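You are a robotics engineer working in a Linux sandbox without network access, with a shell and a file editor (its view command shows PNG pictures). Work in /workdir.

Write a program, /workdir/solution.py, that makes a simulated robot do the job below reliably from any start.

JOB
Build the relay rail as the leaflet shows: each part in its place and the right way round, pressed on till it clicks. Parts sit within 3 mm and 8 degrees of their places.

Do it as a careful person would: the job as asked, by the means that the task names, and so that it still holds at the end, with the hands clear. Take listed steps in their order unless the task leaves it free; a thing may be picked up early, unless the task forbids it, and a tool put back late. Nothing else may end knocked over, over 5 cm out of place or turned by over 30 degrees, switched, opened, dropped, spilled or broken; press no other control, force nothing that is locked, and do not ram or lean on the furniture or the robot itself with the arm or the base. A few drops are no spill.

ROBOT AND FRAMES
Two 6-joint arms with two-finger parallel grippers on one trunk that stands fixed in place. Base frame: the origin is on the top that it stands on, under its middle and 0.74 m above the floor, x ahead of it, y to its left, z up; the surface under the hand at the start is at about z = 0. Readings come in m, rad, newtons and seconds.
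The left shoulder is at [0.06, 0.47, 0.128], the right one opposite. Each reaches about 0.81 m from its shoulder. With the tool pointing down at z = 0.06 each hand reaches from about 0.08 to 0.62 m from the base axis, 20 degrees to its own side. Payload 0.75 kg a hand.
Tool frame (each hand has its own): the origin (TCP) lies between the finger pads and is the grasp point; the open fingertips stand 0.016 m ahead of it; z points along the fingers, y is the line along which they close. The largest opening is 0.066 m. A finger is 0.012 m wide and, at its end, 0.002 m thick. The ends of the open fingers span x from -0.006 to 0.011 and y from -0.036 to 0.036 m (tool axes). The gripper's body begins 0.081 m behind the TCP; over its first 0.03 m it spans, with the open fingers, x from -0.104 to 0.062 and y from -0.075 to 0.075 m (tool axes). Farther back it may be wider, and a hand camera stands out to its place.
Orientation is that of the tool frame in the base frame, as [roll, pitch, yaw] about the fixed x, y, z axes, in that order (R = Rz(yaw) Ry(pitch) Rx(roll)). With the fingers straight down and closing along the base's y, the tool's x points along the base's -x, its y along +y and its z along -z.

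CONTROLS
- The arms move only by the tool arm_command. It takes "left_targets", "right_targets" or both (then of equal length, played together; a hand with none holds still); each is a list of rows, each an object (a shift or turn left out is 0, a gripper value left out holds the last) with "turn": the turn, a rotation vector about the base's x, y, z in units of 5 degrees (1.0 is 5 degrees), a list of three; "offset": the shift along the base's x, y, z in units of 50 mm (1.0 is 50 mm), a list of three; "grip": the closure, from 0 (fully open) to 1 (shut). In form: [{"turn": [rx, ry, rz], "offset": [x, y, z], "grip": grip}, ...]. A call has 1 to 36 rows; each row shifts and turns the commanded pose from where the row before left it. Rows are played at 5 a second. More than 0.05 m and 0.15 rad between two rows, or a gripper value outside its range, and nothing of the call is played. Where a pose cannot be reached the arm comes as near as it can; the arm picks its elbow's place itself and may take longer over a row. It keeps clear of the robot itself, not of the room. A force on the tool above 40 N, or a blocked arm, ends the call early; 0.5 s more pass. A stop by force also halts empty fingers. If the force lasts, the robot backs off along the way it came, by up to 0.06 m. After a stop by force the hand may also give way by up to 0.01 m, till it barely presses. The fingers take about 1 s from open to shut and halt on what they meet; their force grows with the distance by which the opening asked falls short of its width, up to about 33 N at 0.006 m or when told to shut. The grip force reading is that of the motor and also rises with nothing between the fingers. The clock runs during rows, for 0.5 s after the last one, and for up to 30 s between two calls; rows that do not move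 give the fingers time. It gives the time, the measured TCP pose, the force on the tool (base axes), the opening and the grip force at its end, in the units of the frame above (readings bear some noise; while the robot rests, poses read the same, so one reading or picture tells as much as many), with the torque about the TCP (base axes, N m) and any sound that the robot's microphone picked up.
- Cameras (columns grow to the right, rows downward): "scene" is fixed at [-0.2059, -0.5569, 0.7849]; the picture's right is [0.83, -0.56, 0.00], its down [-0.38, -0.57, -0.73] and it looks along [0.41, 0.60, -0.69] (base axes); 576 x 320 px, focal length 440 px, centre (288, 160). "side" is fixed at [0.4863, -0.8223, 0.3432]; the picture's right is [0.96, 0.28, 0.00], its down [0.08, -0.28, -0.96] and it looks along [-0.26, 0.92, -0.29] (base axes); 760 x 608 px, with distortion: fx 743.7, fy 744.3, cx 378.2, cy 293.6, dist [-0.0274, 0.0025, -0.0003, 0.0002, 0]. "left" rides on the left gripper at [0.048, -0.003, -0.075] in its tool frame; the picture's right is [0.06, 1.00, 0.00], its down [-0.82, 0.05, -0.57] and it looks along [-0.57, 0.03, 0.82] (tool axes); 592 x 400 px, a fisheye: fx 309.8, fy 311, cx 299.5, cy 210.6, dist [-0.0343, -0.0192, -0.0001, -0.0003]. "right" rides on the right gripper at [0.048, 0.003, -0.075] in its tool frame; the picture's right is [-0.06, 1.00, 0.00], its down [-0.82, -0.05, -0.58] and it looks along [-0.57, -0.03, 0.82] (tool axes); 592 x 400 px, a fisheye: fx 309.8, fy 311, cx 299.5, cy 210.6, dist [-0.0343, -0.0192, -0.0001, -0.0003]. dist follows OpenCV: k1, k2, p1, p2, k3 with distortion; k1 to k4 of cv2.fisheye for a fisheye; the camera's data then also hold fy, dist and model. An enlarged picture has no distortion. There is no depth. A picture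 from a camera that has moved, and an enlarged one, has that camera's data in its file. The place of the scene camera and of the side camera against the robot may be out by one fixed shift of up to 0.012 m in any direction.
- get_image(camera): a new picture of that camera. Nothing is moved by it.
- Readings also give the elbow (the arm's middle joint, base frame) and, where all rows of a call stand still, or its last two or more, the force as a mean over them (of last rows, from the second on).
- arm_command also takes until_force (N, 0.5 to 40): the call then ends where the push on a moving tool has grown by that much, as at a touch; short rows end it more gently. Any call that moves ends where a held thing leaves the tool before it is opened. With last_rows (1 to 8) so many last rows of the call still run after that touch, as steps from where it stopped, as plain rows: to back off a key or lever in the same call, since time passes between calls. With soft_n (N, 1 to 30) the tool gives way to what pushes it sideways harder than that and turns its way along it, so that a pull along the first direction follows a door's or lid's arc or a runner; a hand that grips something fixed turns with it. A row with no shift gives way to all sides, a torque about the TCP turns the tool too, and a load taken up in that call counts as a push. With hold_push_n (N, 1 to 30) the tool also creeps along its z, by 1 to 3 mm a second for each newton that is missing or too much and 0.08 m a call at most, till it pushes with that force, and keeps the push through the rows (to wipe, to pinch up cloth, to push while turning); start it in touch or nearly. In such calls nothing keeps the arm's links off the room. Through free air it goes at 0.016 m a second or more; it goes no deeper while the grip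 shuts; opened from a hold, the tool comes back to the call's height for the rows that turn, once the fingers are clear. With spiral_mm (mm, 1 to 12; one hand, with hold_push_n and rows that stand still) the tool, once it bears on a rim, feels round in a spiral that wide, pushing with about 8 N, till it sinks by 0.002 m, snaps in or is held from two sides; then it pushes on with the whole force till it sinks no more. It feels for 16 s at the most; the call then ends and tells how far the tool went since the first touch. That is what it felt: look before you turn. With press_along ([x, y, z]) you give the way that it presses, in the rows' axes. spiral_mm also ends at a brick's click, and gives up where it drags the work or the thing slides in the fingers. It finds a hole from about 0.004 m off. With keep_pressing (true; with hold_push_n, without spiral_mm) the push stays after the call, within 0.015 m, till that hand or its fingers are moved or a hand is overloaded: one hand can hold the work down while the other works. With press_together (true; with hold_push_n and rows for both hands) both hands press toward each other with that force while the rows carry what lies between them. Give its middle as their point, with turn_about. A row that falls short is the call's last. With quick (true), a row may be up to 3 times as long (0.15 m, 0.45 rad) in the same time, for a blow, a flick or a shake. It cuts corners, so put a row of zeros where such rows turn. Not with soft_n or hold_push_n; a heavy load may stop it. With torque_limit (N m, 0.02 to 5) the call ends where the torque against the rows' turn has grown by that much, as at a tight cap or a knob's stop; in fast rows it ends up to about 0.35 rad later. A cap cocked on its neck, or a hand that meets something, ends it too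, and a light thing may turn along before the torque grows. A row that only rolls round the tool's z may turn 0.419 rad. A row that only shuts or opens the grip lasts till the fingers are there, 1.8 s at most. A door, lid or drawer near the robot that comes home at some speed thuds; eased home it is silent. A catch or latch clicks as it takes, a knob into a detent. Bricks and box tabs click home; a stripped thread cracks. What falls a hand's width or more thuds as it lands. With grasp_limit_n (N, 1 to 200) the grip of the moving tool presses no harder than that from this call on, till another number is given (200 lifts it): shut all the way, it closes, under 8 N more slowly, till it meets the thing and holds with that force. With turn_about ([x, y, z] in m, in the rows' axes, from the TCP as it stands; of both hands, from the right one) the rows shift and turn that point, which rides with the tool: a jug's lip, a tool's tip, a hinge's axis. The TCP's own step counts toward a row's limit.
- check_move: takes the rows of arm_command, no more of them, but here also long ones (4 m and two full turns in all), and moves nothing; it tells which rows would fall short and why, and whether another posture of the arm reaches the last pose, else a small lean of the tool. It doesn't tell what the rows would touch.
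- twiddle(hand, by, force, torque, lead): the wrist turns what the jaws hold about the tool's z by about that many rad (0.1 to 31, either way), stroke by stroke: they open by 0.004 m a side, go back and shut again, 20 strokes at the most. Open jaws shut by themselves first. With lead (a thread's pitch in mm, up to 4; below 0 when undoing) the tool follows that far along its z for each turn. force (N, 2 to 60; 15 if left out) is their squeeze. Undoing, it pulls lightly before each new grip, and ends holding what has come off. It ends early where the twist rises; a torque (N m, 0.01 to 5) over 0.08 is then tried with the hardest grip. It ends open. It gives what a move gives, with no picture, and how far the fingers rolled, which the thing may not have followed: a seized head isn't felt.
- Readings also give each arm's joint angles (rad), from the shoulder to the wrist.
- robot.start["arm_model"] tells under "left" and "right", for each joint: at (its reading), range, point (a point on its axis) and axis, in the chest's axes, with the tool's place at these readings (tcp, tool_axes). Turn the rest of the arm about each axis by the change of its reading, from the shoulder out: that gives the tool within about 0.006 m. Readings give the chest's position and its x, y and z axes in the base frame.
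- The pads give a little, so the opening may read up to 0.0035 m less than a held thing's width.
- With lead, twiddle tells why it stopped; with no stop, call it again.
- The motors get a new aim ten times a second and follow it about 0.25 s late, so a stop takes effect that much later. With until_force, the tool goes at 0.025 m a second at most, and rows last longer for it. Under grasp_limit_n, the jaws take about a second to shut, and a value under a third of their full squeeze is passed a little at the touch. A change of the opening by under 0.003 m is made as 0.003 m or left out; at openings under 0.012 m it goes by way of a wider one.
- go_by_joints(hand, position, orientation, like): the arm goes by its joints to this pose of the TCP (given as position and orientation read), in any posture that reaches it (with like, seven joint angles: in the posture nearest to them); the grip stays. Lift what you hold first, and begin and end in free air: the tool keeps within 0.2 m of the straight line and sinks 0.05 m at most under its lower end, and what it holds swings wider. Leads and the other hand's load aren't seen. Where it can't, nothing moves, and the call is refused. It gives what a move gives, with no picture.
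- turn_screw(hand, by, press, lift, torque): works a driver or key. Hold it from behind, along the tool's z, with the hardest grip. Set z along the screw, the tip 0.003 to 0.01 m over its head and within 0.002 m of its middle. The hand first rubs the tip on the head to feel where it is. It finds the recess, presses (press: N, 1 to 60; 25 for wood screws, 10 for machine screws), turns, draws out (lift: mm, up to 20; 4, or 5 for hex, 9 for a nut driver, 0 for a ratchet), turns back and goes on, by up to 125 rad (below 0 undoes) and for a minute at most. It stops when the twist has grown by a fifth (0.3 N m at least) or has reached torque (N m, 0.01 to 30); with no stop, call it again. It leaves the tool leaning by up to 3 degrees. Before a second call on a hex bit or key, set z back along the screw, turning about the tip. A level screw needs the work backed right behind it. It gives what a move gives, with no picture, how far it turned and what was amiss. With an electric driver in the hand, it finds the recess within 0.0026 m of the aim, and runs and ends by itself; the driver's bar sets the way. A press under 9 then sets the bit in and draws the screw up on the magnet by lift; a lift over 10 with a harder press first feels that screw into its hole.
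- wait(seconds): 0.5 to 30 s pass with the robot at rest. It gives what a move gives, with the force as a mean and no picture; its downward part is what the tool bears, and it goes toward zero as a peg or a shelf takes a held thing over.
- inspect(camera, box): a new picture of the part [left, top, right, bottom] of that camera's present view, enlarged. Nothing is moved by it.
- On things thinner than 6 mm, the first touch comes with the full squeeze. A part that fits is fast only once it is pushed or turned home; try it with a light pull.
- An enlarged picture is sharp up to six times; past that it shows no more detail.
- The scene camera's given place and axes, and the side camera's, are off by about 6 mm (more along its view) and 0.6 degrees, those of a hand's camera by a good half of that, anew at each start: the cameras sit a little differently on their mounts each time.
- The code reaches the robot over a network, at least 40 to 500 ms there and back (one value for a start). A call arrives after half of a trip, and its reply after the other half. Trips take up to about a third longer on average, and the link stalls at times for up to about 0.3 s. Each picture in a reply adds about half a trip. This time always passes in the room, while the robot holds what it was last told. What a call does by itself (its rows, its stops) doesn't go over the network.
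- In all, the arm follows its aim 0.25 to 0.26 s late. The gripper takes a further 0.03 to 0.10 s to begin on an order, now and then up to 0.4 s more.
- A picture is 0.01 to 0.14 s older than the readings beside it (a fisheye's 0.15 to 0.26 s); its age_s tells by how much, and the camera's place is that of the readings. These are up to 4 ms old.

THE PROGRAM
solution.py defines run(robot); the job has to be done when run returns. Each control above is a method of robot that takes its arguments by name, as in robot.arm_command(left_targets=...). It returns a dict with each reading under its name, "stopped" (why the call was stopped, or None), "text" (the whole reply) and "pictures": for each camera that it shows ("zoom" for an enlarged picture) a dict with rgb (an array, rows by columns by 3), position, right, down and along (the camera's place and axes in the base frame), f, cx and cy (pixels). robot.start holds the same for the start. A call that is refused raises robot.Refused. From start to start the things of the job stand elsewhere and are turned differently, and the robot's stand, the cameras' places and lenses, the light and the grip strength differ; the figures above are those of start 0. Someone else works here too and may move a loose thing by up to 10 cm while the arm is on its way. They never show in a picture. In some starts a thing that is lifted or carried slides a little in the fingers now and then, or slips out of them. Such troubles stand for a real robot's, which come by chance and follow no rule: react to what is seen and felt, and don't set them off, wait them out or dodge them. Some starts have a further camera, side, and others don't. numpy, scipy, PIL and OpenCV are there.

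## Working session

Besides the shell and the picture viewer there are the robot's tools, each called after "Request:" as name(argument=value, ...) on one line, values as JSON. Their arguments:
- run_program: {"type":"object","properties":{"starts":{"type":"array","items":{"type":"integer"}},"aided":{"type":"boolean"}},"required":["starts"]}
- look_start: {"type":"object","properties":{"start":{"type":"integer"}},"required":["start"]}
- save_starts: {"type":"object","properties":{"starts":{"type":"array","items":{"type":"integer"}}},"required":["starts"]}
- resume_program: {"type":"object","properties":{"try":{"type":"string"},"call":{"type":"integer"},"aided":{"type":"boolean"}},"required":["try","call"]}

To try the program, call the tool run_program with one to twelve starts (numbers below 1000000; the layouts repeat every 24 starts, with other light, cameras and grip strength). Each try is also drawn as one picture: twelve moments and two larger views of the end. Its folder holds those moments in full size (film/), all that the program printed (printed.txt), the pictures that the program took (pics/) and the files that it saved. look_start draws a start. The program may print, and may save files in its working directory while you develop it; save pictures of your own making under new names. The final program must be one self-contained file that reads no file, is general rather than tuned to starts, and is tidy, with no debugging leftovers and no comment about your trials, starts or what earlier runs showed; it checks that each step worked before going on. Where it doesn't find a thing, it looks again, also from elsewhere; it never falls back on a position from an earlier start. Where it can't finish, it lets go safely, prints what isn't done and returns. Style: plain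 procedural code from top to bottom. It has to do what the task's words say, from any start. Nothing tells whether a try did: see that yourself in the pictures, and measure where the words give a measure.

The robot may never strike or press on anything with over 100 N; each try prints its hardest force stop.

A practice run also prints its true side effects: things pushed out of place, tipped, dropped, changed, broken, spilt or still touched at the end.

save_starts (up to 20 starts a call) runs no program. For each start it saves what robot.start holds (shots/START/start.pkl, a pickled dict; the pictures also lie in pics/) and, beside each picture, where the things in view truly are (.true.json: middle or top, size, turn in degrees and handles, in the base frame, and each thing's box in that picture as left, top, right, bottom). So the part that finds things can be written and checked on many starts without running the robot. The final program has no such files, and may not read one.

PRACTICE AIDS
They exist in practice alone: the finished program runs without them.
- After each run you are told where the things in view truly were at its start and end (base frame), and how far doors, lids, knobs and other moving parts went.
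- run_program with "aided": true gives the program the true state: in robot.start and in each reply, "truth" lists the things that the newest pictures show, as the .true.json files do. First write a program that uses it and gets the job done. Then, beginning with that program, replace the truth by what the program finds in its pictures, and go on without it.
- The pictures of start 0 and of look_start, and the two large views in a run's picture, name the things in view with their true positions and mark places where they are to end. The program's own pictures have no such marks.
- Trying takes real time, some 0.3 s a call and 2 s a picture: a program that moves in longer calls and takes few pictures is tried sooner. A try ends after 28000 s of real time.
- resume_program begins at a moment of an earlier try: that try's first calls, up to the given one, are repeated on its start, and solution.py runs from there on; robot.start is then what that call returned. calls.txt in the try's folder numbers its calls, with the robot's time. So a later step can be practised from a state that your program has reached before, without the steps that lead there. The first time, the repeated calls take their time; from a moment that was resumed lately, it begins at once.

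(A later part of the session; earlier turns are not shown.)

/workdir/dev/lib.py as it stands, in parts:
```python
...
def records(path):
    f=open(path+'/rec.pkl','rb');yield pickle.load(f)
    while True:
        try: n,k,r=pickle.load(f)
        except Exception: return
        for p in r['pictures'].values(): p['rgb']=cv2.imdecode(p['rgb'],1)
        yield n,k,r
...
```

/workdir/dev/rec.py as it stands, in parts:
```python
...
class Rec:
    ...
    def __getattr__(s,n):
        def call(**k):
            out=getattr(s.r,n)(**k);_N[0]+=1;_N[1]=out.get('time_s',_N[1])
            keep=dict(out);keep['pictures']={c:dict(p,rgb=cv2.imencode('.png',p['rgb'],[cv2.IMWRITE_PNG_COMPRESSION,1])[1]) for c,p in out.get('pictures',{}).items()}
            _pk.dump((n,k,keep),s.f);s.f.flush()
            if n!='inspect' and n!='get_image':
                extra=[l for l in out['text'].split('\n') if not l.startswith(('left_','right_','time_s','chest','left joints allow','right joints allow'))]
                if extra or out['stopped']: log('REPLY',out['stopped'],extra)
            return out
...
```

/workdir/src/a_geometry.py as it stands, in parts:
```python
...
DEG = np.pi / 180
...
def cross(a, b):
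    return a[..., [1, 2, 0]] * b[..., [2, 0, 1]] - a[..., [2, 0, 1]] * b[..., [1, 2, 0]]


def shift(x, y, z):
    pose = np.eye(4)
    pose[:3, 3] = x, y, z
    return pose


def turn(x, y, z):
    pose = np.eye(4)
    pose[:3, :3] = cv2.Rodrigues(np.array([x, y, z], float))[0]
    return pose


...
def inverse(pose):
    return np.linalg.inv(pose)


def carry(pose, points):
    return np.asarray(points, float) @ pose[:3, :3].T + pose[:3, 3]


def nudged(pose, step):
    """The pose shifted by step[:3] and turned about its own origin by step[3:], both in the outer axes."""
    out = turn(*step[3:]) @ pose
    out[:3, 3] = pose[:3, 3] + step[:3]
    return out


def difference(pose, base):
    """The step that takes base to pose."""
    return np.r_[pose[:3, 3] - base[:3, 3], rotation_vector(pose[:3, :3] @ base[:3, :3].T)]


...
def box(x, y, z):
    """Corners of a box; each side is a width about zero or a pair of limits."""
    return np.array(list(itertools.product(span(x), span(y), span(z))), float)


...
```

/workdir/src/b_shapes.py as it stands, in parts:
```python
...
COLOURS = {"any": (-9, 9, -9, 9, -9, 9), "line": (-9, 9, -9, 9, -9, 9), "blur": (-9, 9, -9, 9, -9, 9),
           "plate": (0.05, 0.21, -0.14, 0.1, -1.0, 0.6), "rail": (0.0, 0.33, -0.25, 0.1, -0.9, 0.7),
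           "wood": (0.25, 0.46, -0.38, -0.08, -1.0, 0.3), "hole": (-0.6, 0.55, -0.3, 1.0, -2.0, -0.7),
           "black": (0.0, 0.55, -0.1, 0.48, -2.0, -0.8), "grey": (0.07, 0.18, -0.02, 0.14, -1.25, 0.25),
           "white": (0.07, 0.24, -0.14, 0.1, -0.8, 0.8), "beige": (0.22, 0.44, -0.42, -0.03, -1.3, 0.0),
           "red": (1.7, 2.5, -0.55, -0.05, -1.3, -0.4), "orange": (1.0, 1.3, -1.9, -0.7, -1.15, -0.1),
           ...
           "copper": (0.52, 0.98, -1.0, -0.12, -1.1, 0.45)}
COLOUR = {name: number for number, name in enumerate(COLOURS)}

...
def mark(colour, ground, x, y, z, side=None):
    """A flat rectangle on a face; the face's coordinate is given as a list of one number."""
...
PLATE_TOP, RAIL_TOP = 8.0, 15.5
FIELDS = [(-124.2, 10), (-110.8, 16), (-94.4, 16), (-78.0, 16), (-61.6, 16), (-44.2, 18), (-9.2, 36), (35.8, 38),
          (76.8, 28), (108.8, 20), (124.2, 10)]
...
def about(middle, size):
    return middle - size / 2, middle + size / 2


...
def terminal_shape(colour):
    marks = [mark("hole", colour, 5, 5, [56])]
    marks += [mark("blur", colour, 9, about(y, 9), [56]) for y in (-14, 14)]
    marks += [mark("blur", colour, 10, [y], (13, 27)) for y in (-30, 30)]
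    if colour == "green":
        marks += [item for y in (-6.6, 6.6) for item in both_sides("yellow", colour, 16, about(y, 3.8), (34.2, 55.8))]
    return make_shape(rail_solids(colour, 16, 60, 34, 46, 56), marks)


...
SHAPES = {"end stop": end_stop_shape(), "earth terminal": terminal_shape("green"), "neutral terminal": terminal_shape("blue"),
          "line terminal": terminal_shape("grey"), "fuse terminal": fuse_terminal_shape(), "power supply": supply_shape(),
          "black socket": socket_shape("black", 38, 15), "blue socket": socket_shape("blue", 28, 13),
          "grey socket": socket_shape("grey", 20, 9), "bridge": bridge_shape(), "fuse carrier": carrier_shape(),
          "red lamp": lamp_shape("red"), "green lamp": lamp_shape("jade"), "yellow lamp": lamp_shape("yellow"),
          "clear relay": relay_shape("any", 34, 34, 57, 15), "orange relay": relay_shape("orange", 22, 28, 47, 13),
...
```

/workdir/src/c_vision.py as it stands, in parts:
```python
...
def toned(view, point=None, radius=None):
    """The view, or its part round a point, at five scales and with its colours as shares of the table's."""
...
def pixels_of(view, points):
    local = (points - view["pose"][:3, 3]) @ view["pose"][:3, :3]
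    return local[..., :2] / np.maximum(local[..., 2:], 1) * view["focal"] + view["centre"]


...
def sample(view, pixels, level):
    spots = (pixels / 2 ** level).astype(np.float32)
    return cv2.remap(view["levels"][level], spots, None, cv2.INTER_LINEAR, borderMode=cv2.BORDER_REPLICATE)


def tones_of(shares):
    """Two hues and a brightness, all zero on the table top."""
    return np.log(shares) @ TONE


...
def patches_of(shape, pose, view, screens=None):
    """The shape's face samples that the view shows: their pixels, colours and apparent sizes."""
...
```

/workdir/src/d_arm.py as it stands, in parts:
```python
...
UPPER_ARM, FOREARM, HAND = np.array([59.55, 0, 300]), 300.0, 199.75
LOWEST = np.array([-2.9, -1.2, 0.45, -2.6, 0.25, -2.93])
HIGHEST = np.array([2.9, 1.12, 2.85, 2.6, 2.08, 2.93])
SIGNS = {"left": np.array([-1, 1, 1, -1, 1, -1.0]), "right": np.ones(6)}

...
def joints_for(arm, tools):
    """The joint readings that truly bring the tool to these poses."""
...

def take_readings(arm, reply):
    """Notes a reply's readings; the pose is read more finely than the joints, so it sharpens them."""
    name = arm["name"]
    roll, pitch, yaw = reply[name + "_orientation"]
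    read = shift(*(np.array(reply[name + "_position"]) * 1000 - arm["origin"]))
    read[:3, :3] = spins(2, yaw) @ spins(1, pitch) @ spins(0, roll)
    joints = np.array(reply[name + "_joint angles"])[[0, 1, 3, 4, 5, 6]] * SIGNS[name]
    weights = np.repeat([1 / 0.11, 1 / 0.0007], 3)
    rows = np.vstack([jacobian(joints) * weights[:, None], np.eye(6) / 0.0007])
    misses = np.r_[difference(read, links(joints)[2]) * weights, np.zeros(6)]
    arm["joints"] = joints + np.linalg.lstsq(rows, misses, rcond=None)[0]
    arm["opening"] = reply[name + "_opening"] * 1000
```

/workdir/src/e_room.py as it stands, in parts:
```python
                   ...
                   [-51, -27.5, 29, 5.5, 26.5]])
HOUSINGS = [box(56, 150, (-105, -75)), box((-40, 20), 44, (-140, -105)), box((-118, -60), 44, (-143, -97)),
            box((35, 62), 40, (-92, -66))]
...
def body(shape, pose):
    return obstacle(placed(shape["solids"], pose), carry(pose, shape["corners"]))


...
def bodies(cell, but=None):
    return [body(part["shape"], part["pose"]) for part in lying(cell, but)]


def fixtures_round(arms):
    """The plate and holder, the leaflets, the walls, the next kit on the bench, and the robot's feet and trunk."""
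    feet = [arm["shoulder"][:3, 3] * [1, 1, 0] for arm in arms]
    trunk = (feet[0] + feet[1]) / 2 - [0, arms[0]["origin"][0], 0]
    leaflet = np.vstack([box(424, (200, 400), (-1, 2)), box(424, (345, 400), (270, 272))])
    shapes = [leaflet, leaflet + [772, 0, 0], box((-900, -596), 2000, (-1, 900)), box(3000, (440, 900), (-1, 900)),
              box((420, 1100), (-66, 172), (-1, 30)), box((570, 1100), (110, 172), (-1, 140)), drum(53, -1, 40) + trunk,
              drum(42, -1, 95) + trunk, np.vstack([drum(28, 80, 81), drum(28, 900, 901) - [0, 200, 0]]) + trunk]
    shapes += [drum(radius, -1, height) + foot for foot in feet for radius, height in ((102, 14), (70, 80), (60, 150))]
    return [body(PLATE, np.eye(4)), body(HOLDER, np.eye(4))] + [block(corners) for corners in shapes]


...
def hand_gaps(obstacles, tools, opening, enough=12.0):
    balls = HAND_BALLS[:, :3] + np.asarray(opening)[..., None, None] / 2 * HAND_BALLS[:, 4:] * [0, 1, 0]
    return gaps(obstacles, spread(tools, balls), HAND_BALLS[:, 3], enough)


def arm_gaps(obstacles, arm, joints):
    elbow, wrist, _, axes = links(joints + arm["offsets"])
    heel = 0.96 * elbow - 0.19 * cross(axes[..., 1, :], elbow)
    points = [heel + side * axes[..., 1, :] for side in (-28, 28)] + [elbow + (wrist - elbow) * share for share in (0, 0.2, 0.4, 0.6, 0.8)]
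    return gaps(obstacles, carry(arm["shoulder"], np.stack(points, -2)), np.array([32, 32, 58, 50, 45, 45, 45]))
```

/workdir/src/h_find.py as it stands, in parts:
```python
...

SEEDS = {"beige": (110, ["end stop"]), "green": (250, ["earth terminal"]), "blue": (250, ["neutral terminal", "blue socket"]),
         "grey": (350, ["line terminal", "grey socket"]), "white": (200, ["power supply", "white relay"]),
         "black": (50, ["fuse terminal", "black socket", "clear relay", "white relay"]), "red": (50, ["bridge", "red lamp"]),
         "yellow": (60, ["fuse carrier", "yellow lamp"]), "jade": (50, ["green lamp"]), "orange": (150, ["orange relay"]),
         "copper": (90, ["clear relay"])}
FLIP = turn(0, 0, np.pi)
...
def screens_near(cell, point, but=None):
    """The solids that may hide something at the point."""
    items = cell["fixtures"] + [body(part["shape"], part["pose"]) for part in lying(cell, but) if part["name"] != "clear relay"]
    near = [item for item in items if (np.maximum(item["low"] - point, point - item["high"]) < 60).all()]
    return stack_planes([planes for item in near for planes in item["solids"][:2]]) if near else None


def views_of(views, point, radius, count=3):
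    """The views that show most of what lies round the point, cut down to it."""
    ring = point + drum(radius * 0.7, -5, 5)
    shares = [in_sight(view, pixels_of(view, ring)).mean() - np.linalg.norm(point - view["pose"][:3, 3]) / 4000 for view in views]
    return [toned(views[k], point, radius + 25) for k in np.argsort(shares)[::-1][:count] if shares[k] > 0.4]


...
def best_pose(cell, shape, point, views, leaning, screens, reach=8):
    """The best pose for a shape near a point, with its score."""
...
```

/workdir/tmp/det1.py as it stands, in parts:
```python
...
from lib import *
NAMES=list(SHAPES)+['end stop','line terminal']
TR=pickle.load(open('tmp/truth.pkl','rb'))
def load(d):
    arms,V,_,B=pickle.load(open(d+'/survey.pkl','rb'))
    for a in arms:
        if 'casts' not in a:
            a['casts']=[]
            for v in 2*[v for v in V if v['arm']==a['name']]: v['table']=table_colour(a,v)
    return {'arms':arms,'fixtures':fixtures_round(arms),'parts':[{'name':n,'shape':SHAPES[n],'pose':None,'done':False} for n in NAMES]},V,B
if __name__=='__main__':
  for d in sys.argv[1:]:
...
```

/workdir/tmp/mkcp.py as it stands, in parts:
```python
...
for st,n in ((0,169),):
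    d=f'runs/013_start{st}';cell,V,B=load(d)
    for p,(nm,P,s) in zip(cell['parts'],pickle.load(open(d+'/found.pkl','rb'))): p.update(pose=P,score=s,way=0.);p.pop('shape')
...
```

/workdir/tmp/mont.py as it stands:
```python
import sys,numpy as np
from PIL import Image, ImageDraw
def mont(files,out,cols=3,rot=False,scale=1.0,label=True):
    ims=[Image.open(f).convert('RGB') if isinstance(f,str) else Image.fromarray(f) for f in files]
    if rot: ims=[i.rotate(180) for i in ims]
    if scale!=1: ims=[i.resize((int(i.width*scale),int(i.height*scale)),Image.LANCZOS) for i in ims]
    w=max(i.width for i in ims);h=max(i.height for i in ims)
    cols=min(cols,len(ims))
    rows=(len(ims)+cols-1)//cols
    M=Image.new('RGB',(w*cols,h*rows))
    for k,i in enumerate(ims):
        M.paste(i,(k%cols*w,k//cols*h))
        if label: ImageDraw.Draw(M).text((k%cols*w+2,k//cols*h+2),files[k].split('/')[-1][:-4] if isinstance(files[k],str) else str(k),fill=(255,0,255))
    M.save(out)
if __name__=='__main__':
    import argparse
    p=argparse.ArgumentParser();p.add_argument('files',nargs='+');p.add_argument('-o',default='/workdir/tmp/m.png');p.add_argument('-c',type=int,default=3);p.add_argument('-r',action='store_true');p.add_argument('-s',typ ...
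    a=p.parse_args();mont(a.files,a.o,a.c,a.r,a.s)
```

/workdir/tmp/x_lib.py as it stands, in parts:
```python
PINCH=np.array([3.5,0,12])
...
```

```bash
cd /workdir
sed -i "s/'right joints allow'))/'right joints allow','stops so far','stopped in'))/" dev/rec.py
cat > tmp/col2.py <<'E'
from det1 import *
from collections import defaultdict
CN=list(COLOURS)
def gather(items):
    C=defaultdict(list)
    for S,P,V,scr in items:
        for v in V:
            px,ti,ar=patches_of(S,P,v,scr)
            if len(px)<3: continue
            v=toned(v,carry(P,S['middle']),np.linalg.norm(S['size'])/2);px,ti,ar=patches_of(S,P,v,scr)
            if len(px)<3: continue
            t=tones_of(sample(v,px[None],0))[0]
            for c in set(ti): m=np.flatnonzero((ti==c)&(np.random.rand(len(ar))<ar));C[CN[c]].append(t[np.random.permutation(m)[:60]])
    return {k:np.vstack(v) for k,v in C.items() if k not in('any','blur')}
TN={'earth terminal':['earth terminal'],'neutral terminal':['neutral terminal'],'line terminal':['line terminal'],'fuse terminal':['fuse terminal'],'end stop':['end stop'],'rail power supply':['power supply'],'terminal bridge':['bridge'],'fuse carrier':['fuse carrier']}
if __name__=='__main__':
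  A={}
  for st in (0,1,13,15,28,31):
    cell,V,B=load(f'runs/013_start{st}');I=[];so=iter(['black socket','blue socket','grey socket']);la=iter(['red lamp','green lamp','yellow lamp']);o=[]
    for s,t in TR:
        if s!=st%24: continue
        n=next(so) if t['name']=='rail socket' else next(la) if t['name']=='lamp module' else TN[t['name']][0]
        p=carry(B,np.array(t['centre'])*1000);S=SHAPES[n];near=views_of(V,p,np.linalg.norm(S['size'])/2)
        if not near: continue
        scr=screens_near(cell,p);sc,P=best_pose(cell,S,p,near,True,scr);o.append('%s %.2f'%(n[:3]+n.split()[-1][:3],sc))
        if P is not None: I.append((S,P,V,scr))
    print(st,*o);A[st]=gather(I)
  pickle.dump(A,open('tmp/cols.pkl','wb'))
  for c in CN:
    if c in A[0]:
        print(c,COLOURS[c]);print('   ',*[np.percentile(A[st][c],[15,85],axis=0).T.ravel() for st in A if c in A[st]])
E
python tmp/col2.py
```

```text
0 endsto 0.45 earter 0.74 neuter 0.64 linter 0.69 linter 0.90 fuster 0.77 powsup 0.75 blasoc 0.61 blusoc 0.71 gresoc 0.69 endsto 0.56 bribri 0.38 fuscar 0.59 redlam 0.52 grelam 0.00 yellam 0.44
1 endsto 0.51 earter 0.65 neuter 0.76 linter 0.72 linter 0.72 fuster 0.66 powsup 0.64 blasoc 0.62 blusoc 0.62 gresoc 0.63 endsto 0.44 bribri 0.49 fuscar 0.67 redlam 0.60 grelam 0.36 yellam 0.55
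13 endsto 0.57 earter 0.54 neuter 0.65 linter 0.69 linter 0.76 fuster 0.78 powsup 0.79 blasoc 0.76 blusoc 0.79 gresoc 0.68 endsto 0.68 bribri 0.40 fuscar 0.54 redlam 0.36 grelam 0.44 yellam 0.65
15 endsto 0.41 earter 0.00 neuter 0.82 linter 0.51 linter 0.64 fuster 0.80 powsup 0.74 blasoc 0.70 blusoc 0.79 gresoc 0.68 endsto 0.37 bribri 0.52 fuscar 0.45 redlam 0.40 grelam 0.00 yellam 0.49
28 endsto 0.53 earter 0.58 neuter 0.73 linter 0.77 linter 0.63 fuster 0.67 powsup 0.77 blasoc 0.72 blusoc 0.62 gresoc 0.62 endsto 0.63 bribri 0.53 fuscar 0.61 redlam 0.58 grelam 0.36 yellam 0.55
31 endsto 0.61 earter 0.57 neuter 0.67 linter 0.82 linter 0.74 fuster 0.83 powsup 0.77 blasoc 0.72 blusoc 0.75 gresoc 0.70 endsto 0.62 bribri 0.50 fuscar 0.56 redlam 0.50 grelam 0.40 yellam 0.60
hole (-0.6, 0.55, -0.3, 1.0, -2.0, -0.7)
    [-0.23  0.25  0.21  0.8  -1.78 -1.42] [-0.35  0.25  0.21  0.85 -1.7  -1.35] [-0.19  0.27  0.22  0.8  -1.81 -1.49] [-0.01  0.29  0.24  0.63 -1.77 -1.3 ] [-0.31  0.31  0.14  0.86 -1.73 -1.35] [-0.09  0.27  0.21  0.73 -1.81 -1.44]
black (0.0, 0.55, -0.1, 0.48, -2.0, -0.8)
    [-0.01  0.31  0.07  0.35 -1.6  -1.01] [-0.01  0.32  0.04  0.34 -1.52 -0.91] [ 0.1   0.4  -0.02  0.25 -1.52 -1.01] [ 0.1   0.26  0.11  0.37 -1.35 -0.88] [ 0.09  0.39  0.07  0.32 -1.54 -0.9 ] [ 0.1   0.33  0.08  0.36 -1.51 -0.94]
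grey (0.07, 0.18, -0.02, 0.14, -1.25, 0.25)
    [ 0.11  0.15  0.07  0.11 -0.45  0.13] [ 0.12  0.15  0.07  0.12 -0.31  0.13] [ 0.13  0.16  0.07  0.13 -0.25  0.13] [ 0.07  0.15  0.08  0.13 -0.74  0.13] [ 0.13  0.17  0.07  0.14 -0.31  0.14] [ 0.09  0.16  0.07  0.12 -0.7   0.11]
white (0.07, 0.24, -0.14, 0.1, -0.8, 0.8)
    [ 0.12  0.19 -0.02  0.02 -0.41  0.3 ] [ 0.13  0.18 -0.02  0.02 -0.41  0.33] [ 0.16  0.19 -0.03  0.   -0.18  0.37] [ 0.15  0.17 -0.02  0.01  0.16  0.27] [ 0.15  0.17 -0.02  0.02  0.05  0.31] [ 0.14  0.17 -0.02  0.03 -0.51  0.34]
beige (0.22, 0.44, -0.42, -0.03, -1.3, 0.0)
    [ 0.2   0.34 -0.2  -0.04 -1.04 -0.13] [ 0.19  0.31 -0.27 -0.04 -0.98 -0.11] [ 0.23  0.33 -0.32 -0.05 -1.09 -0.24] [ 0.17  0.29 -0.11 -0.01 -1.1  -0.21] [ 0.22  0.35 -0.28 -0.04 -1.05 -0.19] [ 0.22  0.32 -0.33 -0.06 -1.09 -0.21]
red (1.7, 2.5, -0.55, -0.05, -1.3, -0.4)
    [ 1.66  2.2  -0.28 -0.06 -0.91 -0.52] [ 1.64  2.33 -0.33 -0.1  -1.02 -0.58] [ 1.71  2.29 -0.47 -0.22 -0.93 -0.63] [ 1.67  2.25 -0.28 -0.05 -1.04 -0.62] [ 1.9   2.31 -0.36 -0.17 -0.97 -0.58] [ 1.75  2.25 -0.33 -0.11 -0.95 -0.59]
yellow (0.25, 0.58, -2.4, -0.65, -0.95, 0.2)
    [ 0.26  0.48 -1.56 -0.8  -0.4  -0.  ] [ 0.38  0.46 -1.97 -1.   -0.63 -0.11] [ 0.42  0.51 -1.95 -1.36 -0.62 -0.17] [ 0.41  0.48 -1.72 -0.78 -0.56  0.  ] [ 0.41  0.5  -1.91 -1.3  -0.58 -0.15] [ 0.42  0.52 -1.89 -1.08 -0.54 -0.06]
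green (-1.35, -0.8, -1.55, -0.8, -1.35, -0.25)
    [-1.08 -0.61 -1.   -0.81 -0.72 -0.44] [-1.22 -1.02 -1.18 -0.94 -1.03 -0.54] [-1.22 -0.94 -1.36 -1.06 -1.1  -0.56] [-1.01 -0.91 -0.96 -0.85 -0.7  -0.47] [-1.05 -0.93 -0.95 -0.84 -0.8  -0.47]
blue (-1.85, -0.65, 0.55, 0.9, -1.35, -0.1)
    [-1.11 -0.59  0.68  0.8  -0.92 -0.31] [-1.12 -0.66  0.7   0.83 -0.7  -0.21] [-1.51 -0.67  0.73  0.91 -0.86 -0.41] [-1.3  -0.71  0.69  0.86 -1.   -0.33] [-1.19 -0.62  0.7   0.83 -0.75 -0.36] [-1.27 -0.8   0.74  0.85 -1.03 -0.23]
teal (-2.0, -1.0, 0.2, 0.45, -1.2, -0.2)
    [-1.4  -1.18  0.35  0.36 -1.06 -0.51] [-1.47 -0.45  0.2   0.35 -0.66 -0.5 ] [-1.44 -0.95  0.29  0.33 -0.76 -0.36] [-1.41 -1.3   0.33  0.36 -0.9  -0.45] [-1.53 -1.18  0.32  0.34 -0.63 -0.34] [-1.48 -1.19  0.31  0.4  -1.11 -0.33]
copper (0.52, 0.98, -1.0, -0.12, -1.1, 0.45)
    [ 0.32  0.76 -0.27 -0.05 -0.23  0.2 ] [ 0.56  0.93 -0.61 -0.14 -0.52  0.24] [ 0.54  1.34 -0.42 -0.01 -1.3  -0.03] [ 0.61  1.   -0.6  -0.17 -0.63 -0.03] [ 0.6   0.93 -0.59 -0.11 -0.35  0.21] [ 0.53  0.86 -0.5  -0.07 -0.49  0.24]
```

```bash
cd /workdir && cat > tmp/t.py <<'E'
from det1 import *
ims=[]
for st,k in ((0,14),(15,14),(1,14),(13,14),(28,14),(31,14),(15,1),(15,10)):
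    cell,V,B=load(f'runs/013_start{st}');t=[t for s,t in TR if s==st%24][k];p=carry(B,np.array(t['centre'])*1000);near=views_of(V,p,20)
    v=near[0];u=pixels_of(v,p);T=tones_of(v['levels'][0]).reshape(-1,3);m=T[:,0]<-.45
    print(st,t['name'],len(near),v['table'],np.percentile(T[m],[10,50,90],axis=0).T.ravel() if m.sum() else '')
    ims.append(cv2.resize(v['rgb'],(330,330),interpolation=cv2.INTER_CUBIC))
mont(ims,'tmp/m.png',4)
E
python tmp/t.py
```

```text
0 lamp module 3 [179.65 192.48 166.54] [-1.05 -1.   -0.74 -0.5  -0.49 -0.4  -0.42 -0.38 -0.35]
15 lamp module 3 [160.17 190.   173.3 ] [-0.83 -0.77 -0.57 -0.42 -0.4  -0.35 -0.32 -0.28 -0.22]
1 lamp module 3 [157.37 168.   140.09] [-1.46 -1.34 -0.82 -0.58 -0.57 -0.4  -0.69 -0.63 -0.56]
13 lamp module 3 [149.71 158.   127.51] [-1.87 -1.8  -0.88 -0.68 -0.64 -0.49 -1.19 -0.8  -0.7 ]
28 lamp module 2 [152.53 157.   128.89] [-1.24 -1.2  -0.77 -0.58 -0.55 -0.45 -1.04 -0.52 -0.47]
31 lamp module 3 [132.5  141.   120.13] [-1.5  -1.44 -0.83 -0.62 -0.6  -0.42 -1.02 -0.53 -0.47]
15 earth terminal 3 [151.35 163.96 142.38] [-0.87 -0.67 -0.51 -0.87 -0.71 -0.58 -1.06 -0.72 -0.28]
15 end stop 3 [138.29 164.05 149.63] 
```

View /workdir/tmp/m.png

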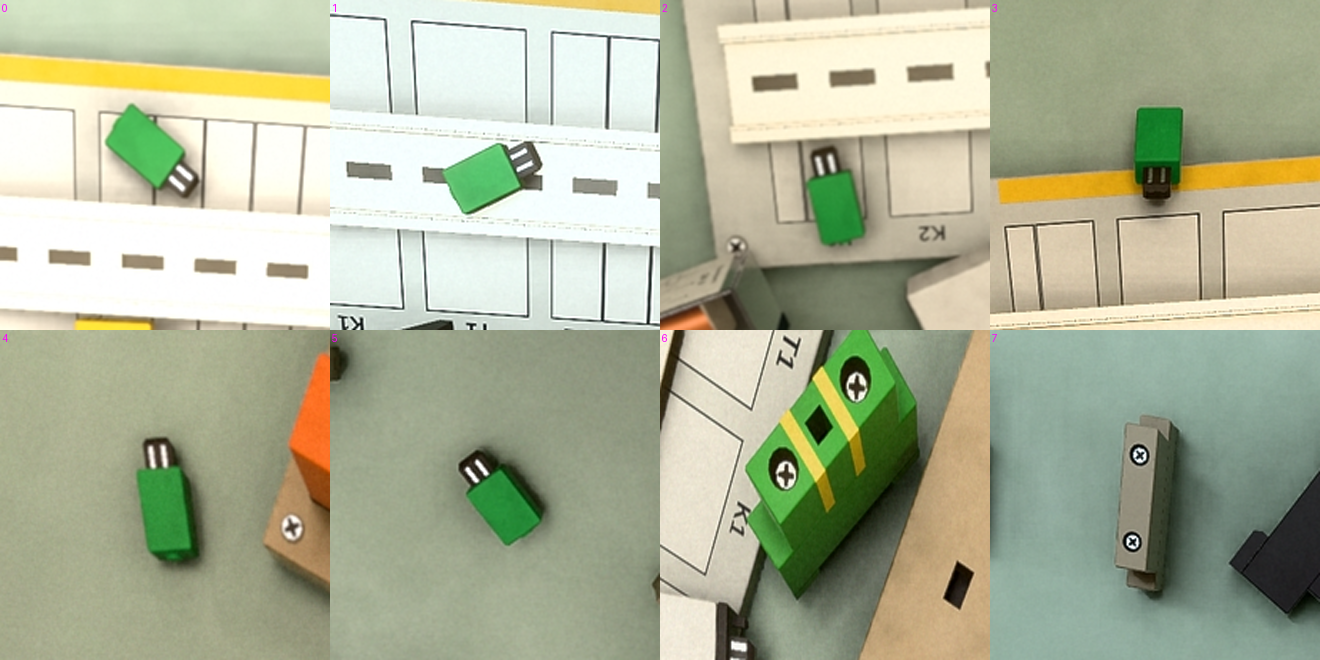

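```bash
cd /workdir && python - <<'E'
s=open('src/b_shapes.py').read()
a=s.index('           "black": (0.0');b=s.index('COLOUR = {')
s=s[:a]+'''           "black": (-0.03, 0.55, -0.1, 0.48, -2.0, -0.75), "grey": (0.07, 0.18, 0.0, 0.14, -1.25, 0.25),
           "white": (0.07, 0.24, -0.14, 0.1, -0.8, 0.8), "beige": (0.18, 0.44, -0.42, -0.02, -1.3, 0.0),
           "red": (1.4, 2.5, -0.55, 0.0, -1.3, -0.3), "orange": (0.9, 1.4, -1.9, -0.55, -1.15, 0.0),
           "yellow": (0.25, 0.58, -2.4, -0.6, -0.95, 0.25), "green": (-1.35, -0.5, -1.55, -0.62, -1.35, -0.15),
           "jade": (-2.0, -0.62, -0.74, -0.33, -1.35, -0.15), "blue": (-1.85, -0.5, 0.55, 0.95, -1.35, 0.0),
           "teal": (-2.0, -0.7, 0.2, 0.45, -1.2, -0.1), "navy": (-0.6, 0.1, 0.3, 0.85, -1.8, -0.6),
           "copper": (0.5, 1.0, -1.0, -0.1, -1.1, 0.45)}
'''+s[b:]
s=s.replace('''(34.2, 55.8))]
''','''(34.2, 56))]
        marks += [mark("yellow", colour, 16, about(y, 3.8), [56]) for y in (-6.6, 6.6)]
''')
open('src/b_shapes.py','w').write(s)
E
python tmp/det1.py runs/013_start{0,1,13,15,28,31}; python - <<'E'
import sys;sys.path.insert(0,"/workdir/dev")
from lib import *
for r in list(records('/workdir/runs/014_start0'))[1:]:
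    if 'heard' in r[2]['text']: print({k:v for k,v in r[2].items() if 'hear' in k})
E
```

```text
013_start0 13s 141 endsto:0.64, earter:0.78, neuter:0.71, linter:0.90 z-2.7, fuster:0.79, powsup:0.76, blasoc:0.63, blusoc:0.79, gresoc:0.69 z-1.9, bri:0.49 tilt8, fuscar:0.60 z6.1, redlam:0.56 z-1.5 tilt11, grelam:0.50 z6.6, yellam:0.45 tilt25, clerel:0.43 tilt16, orarel:0.52 z-1.8, whirel:0.62 tilt12, endsto:0.62, linter:0.69 | false [(0.57, 'black socket'), (0.44, 'grey socket'), (0.43, 'red lamp')]
013_start1 17s 169 endsto:0.60, earter:0.76, neuter:0.77, linter:0.72, fuster:0.69, powsup:0.65(OFF 14), blasoc:0.66, blusoc:0.71, gresoc:0.63, bri:0.58, fuscar:0.67, redlam:0.65(OFF 16) z8.6 tilt22, grelam:0.49 z7.1, yellam:0.56 z-1.4 tilt4, clerel:0.40 tilt12, orarel:0.45, whirel:0.52 tilt16, endsto:0.57, linter:0.72 | false [(0.49, 'white relay'), (0.39, 'yellow lamp'), (0.36, 'red lamp')]
013_start13 10s 127 endsto:0.71, earter:0.62, neuter:0.55(OFF 18) z-13.6 tilt11, linter:0.74, fuster:0.79 z-1.7, powsup:0.80 z-1.4, blasoc:0.77, blusoc:0.82, gresoc:0.67, bri:0.51 z-1.6 tilt7, fuscar:0.64 tilt13, redlam:0.37 z5.9 tilt28, grelam:0.54 z1.6 tilt32, yellam:0.50(OFF 14) tilt8, clerel:0.53 tilt15, orarel:0.60 z6.2, whirel:0.58, endsto:0.62, linter:0.67 | false [(0.54, 'blue socket'), (0.48, 'blue socket'), (0.45, 'red lamp')]
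013_start15 15s 220 endsto:0.53, earter:0.53, neuter:0.81 z1.3, linter:0.51, fuster:0.83, powsup:0.51 z-11.4 tilt9, blasoc:0.71, blusoc:0.84, gresoc:0.68, bri:0.63 tilt17, fuscar:0.55 z-2.3 tilt6, redlam:0.58, grelam:0.48 z8.6, yellam:0.55 tilt6, clerel:0.55 tilt19, orarel:0.40, whirel:0.63 z7.4, endsto:0.50, linter:0.51 | false [(0.84, 'black socket'), (0.5, 'red lamp'), (0.42, 'neutral terminal')]
013_start28 9s 132 endsto:0.72, earter:0.67, neuter:0.80, linter:0.76, fuster:0.71, powsup:0.79, blasoc:0.72 z-1.5, blusoc:0.74, gresoc:0.62, bri:0.57, fuscar:0.51, redlam:0.61 z1.2, grelam:0.57 z-1.3, yellam:0.61 z6.6 tilt12, clerel:0.38, orarel:MISSING(0.35), whirel:0.62, endsto:0.60, linter:0.62 | false [(0.56, 'white relay'), (0.55, 'red lamp'), (0.49, 'black socket')]
013_start31 9s 124 endsto:0.74, earter:0.72, neuter:0.72, linter:0.82, fuster:0.84, powsup:0.79, blasoc:0.75, blusoc:0.76, gresoc:0.70, bri:0.56, fuscar:0.57 z-1.6, redlam:0.57, grelam:0.47 z-3.9 tilt32, yellam:0.61, clerel:0.49 z1.7 tilt15, orarel:0.59 tilt16, whirel:0.57 z-1.6, endsto:0.66, linter:0.73 | false [(0.46, 'white relay'), (0.42, 'red lamp'), (0.41, 'fuse terminal')]
{'heard': 'snap'}
{'heard': 'pop'}
```

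```bash
cd /workdir && cat > src/i_plan.py <<'E'


# ---------------------------------------------------------------- planning

NEVER, REGRASP = 1e5, 12.0


def grasps_of(shape):
    """Ways to take a shape: the tool's poses in its frame, the widths, and how ill each suits carrying and pressing."""
    if "grasps" not in shape:
        top, tip, rows = shape["hulls"][0], shape["corners"][shape["corners"][:, 2] == 0], []
        blocks = [top, top] + [box(*(np.ptp(tip, axis=0)[:2] + 4), (0, top[:, 2].max()))] * (len(tip) == 4)
        for number, (axis, side, angle) in enumerate(itertools.product(range(len(blocks)), (-1, 1), range(0, 360, 10))):
            middle, half, closing = blocks[axis].mean(0), np.ptp(blocks[axis], axis=0) / 2, np.eye(3)[axis]
            approach, tool = carry(turn(*closing * angle * DEG), np.roll(closing, 1)), np.eye(4)
            tool[:3, :3] = np.column_stack([cross(side * closing, approach), side * closing, approach])
            offsets = np.unique(np.array(list(itertools.product((-1, -0.45, 0, 0.45, 1), repeat=3))) * (half - 2) * (1 - closing), axis=0)
            pads = offsets[:, None] + carry(tool, PAD - PINCH)
            loose = 1 - np.clip(((half - np.abs(pads) + 9 * closing).min(2) + 1) / 3.5, 0, 1).mean(1)
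            keep = (loose < 0.7) & (offsets @ approach < 0.4 * half @ np.abs(approach))
            for pinch, lack in zip(middle + offsets[keep], loose[keep]):
                carrying = 16 * lack ** 2 + 0.03 * np.linalg.norm(pinch - shape["middle"]) + 6 * (axis == 2)
                pressing = 10 * lack ** 2 + (pinch[0] ** 2 + pinch[1] ** 2) / 6 + 0.04 * pinch[2] + 20 * (1 + approach[2])
                rows.append((shift(*pinch) @ tool @ shift(*-PINCH), 2 * half[axis], carrying, pressing, number))
        grasps = dict(zip(("tools", "widths", "carrying", "pressing", "turns"), map(np.array, zip(*rows))))
        aloft = shift(0, 0, 500)
        free = hand_gaps([body(shape, aloft)], aloft @ grasps["tools"], grasps["widths"] + 5, 3) > 2.2
        shape["grasps"] = {key: values[free] for key, values in grasps.items()}
    return shape["grasps"]


def crowding(obstacles, tools, openings):
    """What it costs to have the hand so near to things; a touch from above does less harm than one from the side."""
    gap = hand_gaps(obstacles, shift(0, 0, 1.5) @ tools, np.minimum(openings, 66), 4)
    return 1.2 * (4 - gap) ** 2 + 3 * (1 + tools[..., 2, 2]) + NEVER * (gap < 0.3)


def grasp_costs(cell, obstacles, pose, grasps, slack):
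    """For each arm and grasp, what it costs to have the fingers round a part at this pose with some slack."""
    tools = pose @ grasps["tools"]
    costs, some = np.full((2, len(tools)), NEVER), np.flatnonzero(tools[:, 2, 2] < -0.4)
    for row, arm in zip(costs, cell["arms"] if len(some) else []):
        low, high = joints_for(arm, tools[some]), joints_for(arm, shift(0, 0, 35) @ tools[some])
        row[some] = np.maximum(strain(low), strain(high)) + NEVER * (arm_gaps(cell["fixtures"], arm, low) < 6)
    some = np.flatnonzero(costs.min(0) < NEVER)
    if len(some):
        costs[:, some] += crowding(obstacles, tools[some], grasps["widths"][some] + slack)
    return costs.ravel()


def free_spots(obstacles, radius):
    """The roomiest place in each patch of the table, with a cost for lack of room and for distance from the plate."""
    corner, free, spots = np.array([-560, -290]), np.pad(np.ones((240, 498), np.uint8), ((9, 1), (1, 1))), []
    for item in obstacles:
        cv2.fillConvexPoly(free, cv2.convexHull(((item["corners"][:, :2] - corner) / 2).astype(np.int32)), 0)
    room = 2 * cv2.distanceTransform(free, cv2.DIST_L2, 5)
    for row, column in itertools.product(range(0, 250, 50), range(0, 500, 50)):
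        _, most, _, place = cv2.minMaxLoc(room[row:row + 50, column:column + 50])
        spot = corner + 2 * (np.array(place) + [column, row])
        if most > radius + 8 and all(np.linalg.norm(spot - other[:2]) > 35 for other in spots):
            spots.append(np.r_[spot, max(radius + 30 - most, 0) / 8 + np.linalg.norm(spot) / 300])
    return np.array(spots).reshape(-1, 3)


def rests_for(cell, part, obstacles, grasps):
    """Poses in which the part can be put down, with the rough cost of each grasp there."""
    shape, poses, costs = part["shape"], [], []
    faces = [turn(np.pi / 2, 0, 0), turn(-np.pi / 2, 0, 0), turn(np.pi, 0, 0)] if part["hosts"] else [np.eye(4)]
    for face in faces + [turn(0, np.pi / 2, 0), turn(0, -np.pi / 2, 0)]:
        size = np.abs(carry(face, shape["size"]))
        rest = shift(0, 0, size[2] / 2) @ face @ shift(*-shape["middle"])
        spots = free_spots(obstacles, np.linalg.norm(size[:2]) / 2)
        here = np.array([shift(x, y, 0) @ turn(0, 0, yaw * DEG) @ rest for x, y, _ in spots for yaw in range(0, 360, 30)]).reshape(-1, 4, 4)
        bare = crowding([], rest @ grasps["tools"], grasps["widths"] + 14) + 0.3 * size[2] / size[:2].min()
        some = np.flatnonzero(bare < NEVER)
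        _, firsts, groups = np.unique(grasps["turns"][some], return_index=True, return_inverse=True)
        cost = np.full((len(here), 2, len(bare)), NEVER, np.float32)
        for number, arm in enumerate(cell["arms"]):
            strains = strain(joints_for(arm, here[:, None] @ grasps["tools"][some[firsts]]))
            cost[:, number, some] = strains[:, groups] + bare[some] + np.repeat(spots[:, 2:], 12, 0)
        poses.append(here)
        costs.append(cost.reshape(len(here), 2 * len(bare)))
    return np.vstack(poses), np.vstack(costs)


def seat_of(part):
    """Where a part belongs, given how its hosts sit."""
    steps = [difference(host["pose"], host["place"]) for host in part["hosts"] if host["done"]]
    if not steps:
        return part["place"]
    middle = np.mean([host["place"] for host in part["hosts"]], 0)
    return nudged(middle, np.mean(steps, 0)) @ inverse(middle) @ part["place"]


def turns_of(shape):
    """The turns under which a shape stays the same."""
    return [np.eye(4)] if shape["key"].any() else [np.eye(4), FLIP]


def plan(cell, part, aside=False):
    """The first of the cheapest chain of moves that seats a part, as arm, grasp, width, slack, goal, and whether that is the seat.

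    With aside, the chain has to begin with a move to the table.
    """
    grasps, obstacles = grasps_of(part["shape"]), cell["fixtures"] + bodies(cell, part)
    count, carrying = len(grasps["widths"]), np.tile(grasps["carrying"], 2).astype(np.float32)
    takes = np.array([grasp_costs(cell, obstacles, part["pose"], grasps, slack) + extra for slack, extra in ((14, 0), (7, 2.5))])
    built = cell["fixtures"] + [body(other["shape"], other["place"]) for other in cell["parts"][:part["number"]]]
    seats = [seat_of(part) @ extra for extra in turns_of(part["shape"])]
    ends = np.array([grasp_costs(cell, built if aside else obstacles, seat, grasps, 5) for seat in seats])
    last = (ends.min(0) + carrying + np.tile(grasps["pressing"], 2)).astype(np.float32)
    direct = takes.min(0) + last + NEVER * aside
    choice, chain, total = direct.argmin(), [], direct.min()
    if total > REGRASP + 6:
        rests, costs = rests_for(cell, part, obstacles, grasps)
        checked = np.zeros(len(rests), bool)
        for _ in range(60 if len(rests) else 0):
            onward, values = [last], []
            for _ in range(3):
                values.append((costs + onward[-1]).min(1) + np.float32(REGRASP) - checked)
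                onward.append((costs + values[-1][:, None]).min(0) + carrying)
            totals = np.vstack([direct, takes.min(0) + onward[1:]])
            level, choice = np.unravel_index(totals.argmin(), totals.shape)
            chain, grasp, total = [], choice, totals.min()
            for k in reversed(range(level)):
                chain.append((costs[:, grasp] + values[k]).argmin())
                grasp = (costs[chain[-1]] + onward[k]).argmin()
            if checked[chain].all() or total >= NEVER:
                break
            for rest in (rest for rest in chain if not checked[rest]):
                costs[rest] = np.maximum(costs[rest], grasp_costs(cell, obstacles, rests[rest], grasps, 14))
                checked[rest] = True
    if total >= NEVER or (chain and costs[chain[0], choice] >= NEVER):
        return None
    return {"arm": cell["arms"][choice // count], "grasp": grasps["tools"][choice % count], "width": grasps["widths"][choice % count],
            "slack": (14, 7)[takes[:, choice].argmin()], "rest": rests[chain[0]] if chain else None, "cost": total, "moves": len(chain) + 1,
            "turn": turns_of(part["shape"])[ends[:, choice].argmin()]}
E
cat > src/k_main.py <<'E'


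# ---------------------------------------------------------------- the job

RAIL_PARTS = ["end stop", "earth terminal", "neutral terminal", "line terminal", "line terminal", "fuse terminal", "power supply",
              "black socket", "blue socket", "grey socket", "end stop"]
PLUG_INS = [("bridge", (3, 4), 0, 12), ("fuse carrier", (5,), 0, 10), ("red lamp", (7,), -19.7, 8), ("green lamp", (8,), -19.7, 8),
            ("yellow lamp", (9,), -19.7, 8), ("clear relay", (7,), 7, 8), ("orange relay", (8,), 7, 8), ("white relay", (9,), 7, 8)]


def parts_list():
    """The parts in the leaflet's order, each with its place, the parts that it plugs into, and how deep it goes."""
    parts = [{"name": name, "place": shift(x, 0, RAIL_TOP - 5), "hosts": [], "depth": 5} for name, (x, _) in zip(RAIL_PARTS, FIELDS)]
    for name, numbers, y, depth in PLUG_INS:
        hosts = [parts[number] for number in numbers]
        place = np.mean([host["place"] for host in hosts], 0) @ shift(0, y, SHAPES[hosts[0]["name"]]["size"][2] - depth)
        parts.append({"name": name, "place": place, "hosts": hosts, "depth": depth})
    for number, part in enumerate(parts):
        part.update(number=number, shape=SHAPES[part["name"]], pose=None, done=False, way=0.0)
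    return parts
E
python - <<'E'
s=open('/workdir/src/e_room.py').read()
s=s.replace('HOUSINGS = [','PAD = np.array([(x, 0, z) for x in (-1, 3.5, 8) for z in (15.5, 13, 10)])\nPINCH = PAD.mean(0)\nHOUSINGS = [',1)
open('/workdir/src/e_room.py','w').write(s)
s=open('/workdir/src/d_arm.py').read()
s=s.replace('0.45, -2.6, 0.25, -2.93','0.45, -2.6, 0.33, -2.93')
s=s.replace('def take_readings','''def strain(joints):
    """What a posture costs for being near a joint's limit, or stretched at the elbow or the wrist."""
    spare = np.minimum((joints - LOWEST) / [0.2, 0.2, 0.35, 0.3, 0.45, 0.25], (HIGHEST - joints) / [0.2, 0.1, 0.2, 0.3, 0.15, 0.25])
    return 12 * (np.clip(1 - spare, 0, 1) ** 2).sum(-1) + NEVER * (spare.min(-1) < 0.1)


def take_readings''')
s=s.replace('SIGNS = {','NEVER = 1e5\nSIGNS = {')
open('/workdir/src/d_arm.py','w').write(s)
s=open('/workdir/src/i_plan.py').read().replace('NEVER, REGRASP = 1e5, 12.0','REGRASP = 12.0');open('/workdir/src/i_plan.py','w').write(s)
E
cat > tmp/plan1.py <<'E'
from det1 import *
def load2(d):
    cell,V,B=load(d);cell['parts']=parts_list();F=pickle.load(open(d+'/found.pkl','rb'))
    F.sort(key=lambda f:0 if f[1] is None else f[1][0,3])
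    for p in cell['parts']:
        k=next(i for i,f in enumerate(F) if f[0]==p['name']);_,p['pose'],p['score']=F.pop(k)
    return cell
if __name__=='__main__':
  for d in sys.argv[1:]:
    cell=load2(d);o=[];t=time.process_time()
    for p in cell['parts']:
        s=''.join(w[:3] for w in p['name'].split())+':'
        for k in range(5):
            if p['pose'] is None: break
            m=plan(cell,p)
            if m is None: s+='NONE';break
            T=p['pose']@m['grasp'];g=seat_of(p)@m['turn'] if m['rest'] is None else m['rest']
            s+='%s%s%.0f/%.0f(%.0f)'%(m['arm']['name'][0].upper(),'xyz'[np.abs(m['grasp'][:3,1]).argmax()],np.degrees(np.arccos(-T[2,2])),np.degrees(np.arccos(min(1,-(g@m['grasp'])[2,2]))),m['cost'])
            p['pose']=g
            if m['rest'] is None: break
        p['pose']=p['place'];p['done']=True;o.append(s)
    print(d,'%.0fs'%(time.process_time()-t),*o)
  print({n:len(grasps_of(S)['widths']) for n,S in SHAPES.items()})
E
python tmp/plan1.py runs/013_start{0,1,28,31}
```

```text
runs/013_start0 18s endsto:Lx0/0(1) earter:Ly9/10(25)Ry50/40(12) neuter:Ly1/0(27)Ry50/40(14) linter:Ly2/0(28)Ly30/60(16) linter:Ly0/0(29)Ly30/60(16) fuster:Ly50/40(17) powsup:Ry1/0(22)Ry60/30(8) blasoc:Ry1/0(1) blusoc:Ry0/0(1) gresoc:Ry31/60(20)Ry0/0(1) endsto:Ly20/20(9) bri:Rx9/0(29)Rx50/40(16) fuscar:NONE redlam:Lx11/0(29)Lx50/40(13) grelam:NONE yellam:NONE clerel:Ry17/0(22)Ry60/30(8) orarel:Ry11/10(26)Ry50/40(12) whirel:Ry15/10(29)Ry50/40(16)
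runs/013_start1 10s endsto:Lx1/0(1) earter:Ly30/60(14) neuter:Ly41/50(14) linter:Ly51/40(14) linter:Ly30/60(18) fuster:Ly41/50(25)Ly20/20(4) powsup:Ry61/30(8) blasoc:Ry0/0(1) blusoc:Ry0/0(1) gresoc:Ry31/60(18) endsto:Ly20/20(9) bri:Lx33/60(18) fuscar:Ly40/50(13) redlam:Ly24/10(26)Ry50/40(13) grelam:Rx31/60(35) yellam:Lx8/10(31)Rx50/40(14) clerel:Ry38/50(13) orarel:Ry42/50(13) whirel:Ry14/10(27)Ry50/40(14)
runs/013_start28 9s endsto:Lx0/0(1) earter:Ly1/0(24)Ly50/40(11) neuter:Ly40/50(16) linter:Ly50/40(14) linter:Ly51/40(15) fuster:Ly41/50(20)Ly20/20(4) powsup:Ry60/30(9) blasoc:Ry1/0(1) blusoc:Ry0/0(1) gresoc:Ry50/40(16) endsto:Ly19/20(9) bri:Lx51/40(18) fuscar:Ly1/0(24)Ly50/40(11) redlam:Ly21/20(30)Ry50/40(16) grelam:Rx51/40(17) yellam:Rx46/50(16) clerel:Ry51/40(13) orarel: whirel:Rz4/0(40)Ry50/40(16)
runs/013_start31 12s endsto:Lx0/0(1) earter:Ly20/20(27)Ly50/40(11) neuter:Ly1/0(30)Ly30/60(16) linter:Ly31/60(17) linter:Ry50/40(17) fuster:Ly39/50(20)Ly20/20(4) powsup:Ry30/60(18)Ly0/0(2) blasoc:Ry10/10(3) blusoc:Ry0/0(1) gresoc:Ry0/0(35)Ry50/40(19)Ry0/0(1) endsto:Ly20/20(11) bri:Lx1/0(29)Lx50/40(16) fuscar:Lz1/0(33)Ry50/40(14) redlam:Rx53/40(22) grelam:Lx18/40(16) yellam:Lx1/0(29)Rx40/50(16) clerel:Ry15/0(22)Ry60/30(9) orarel:Ry17/0(27)Ry50/40(14) whirel:Ry8/10(40)Ry50/40(18)
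{'end stop': 2048, 'earth terminal': 1950, 'neutral terminal': 1950, 'line terminal': 1950, 'fuse terminal': 1940, 'power supply': 1721, 'black socket': 1554, 'blue socket': 1564, 'grey socket': 1570, 'bridge': 2936, 'fuse carrier': 4304, 'red lamp': 4376, 'green lamp': 4376, 'yellow lamp': 4376, 'clear relay': 3642, 'orange relay': 3392, 'white relay': 3546}
```

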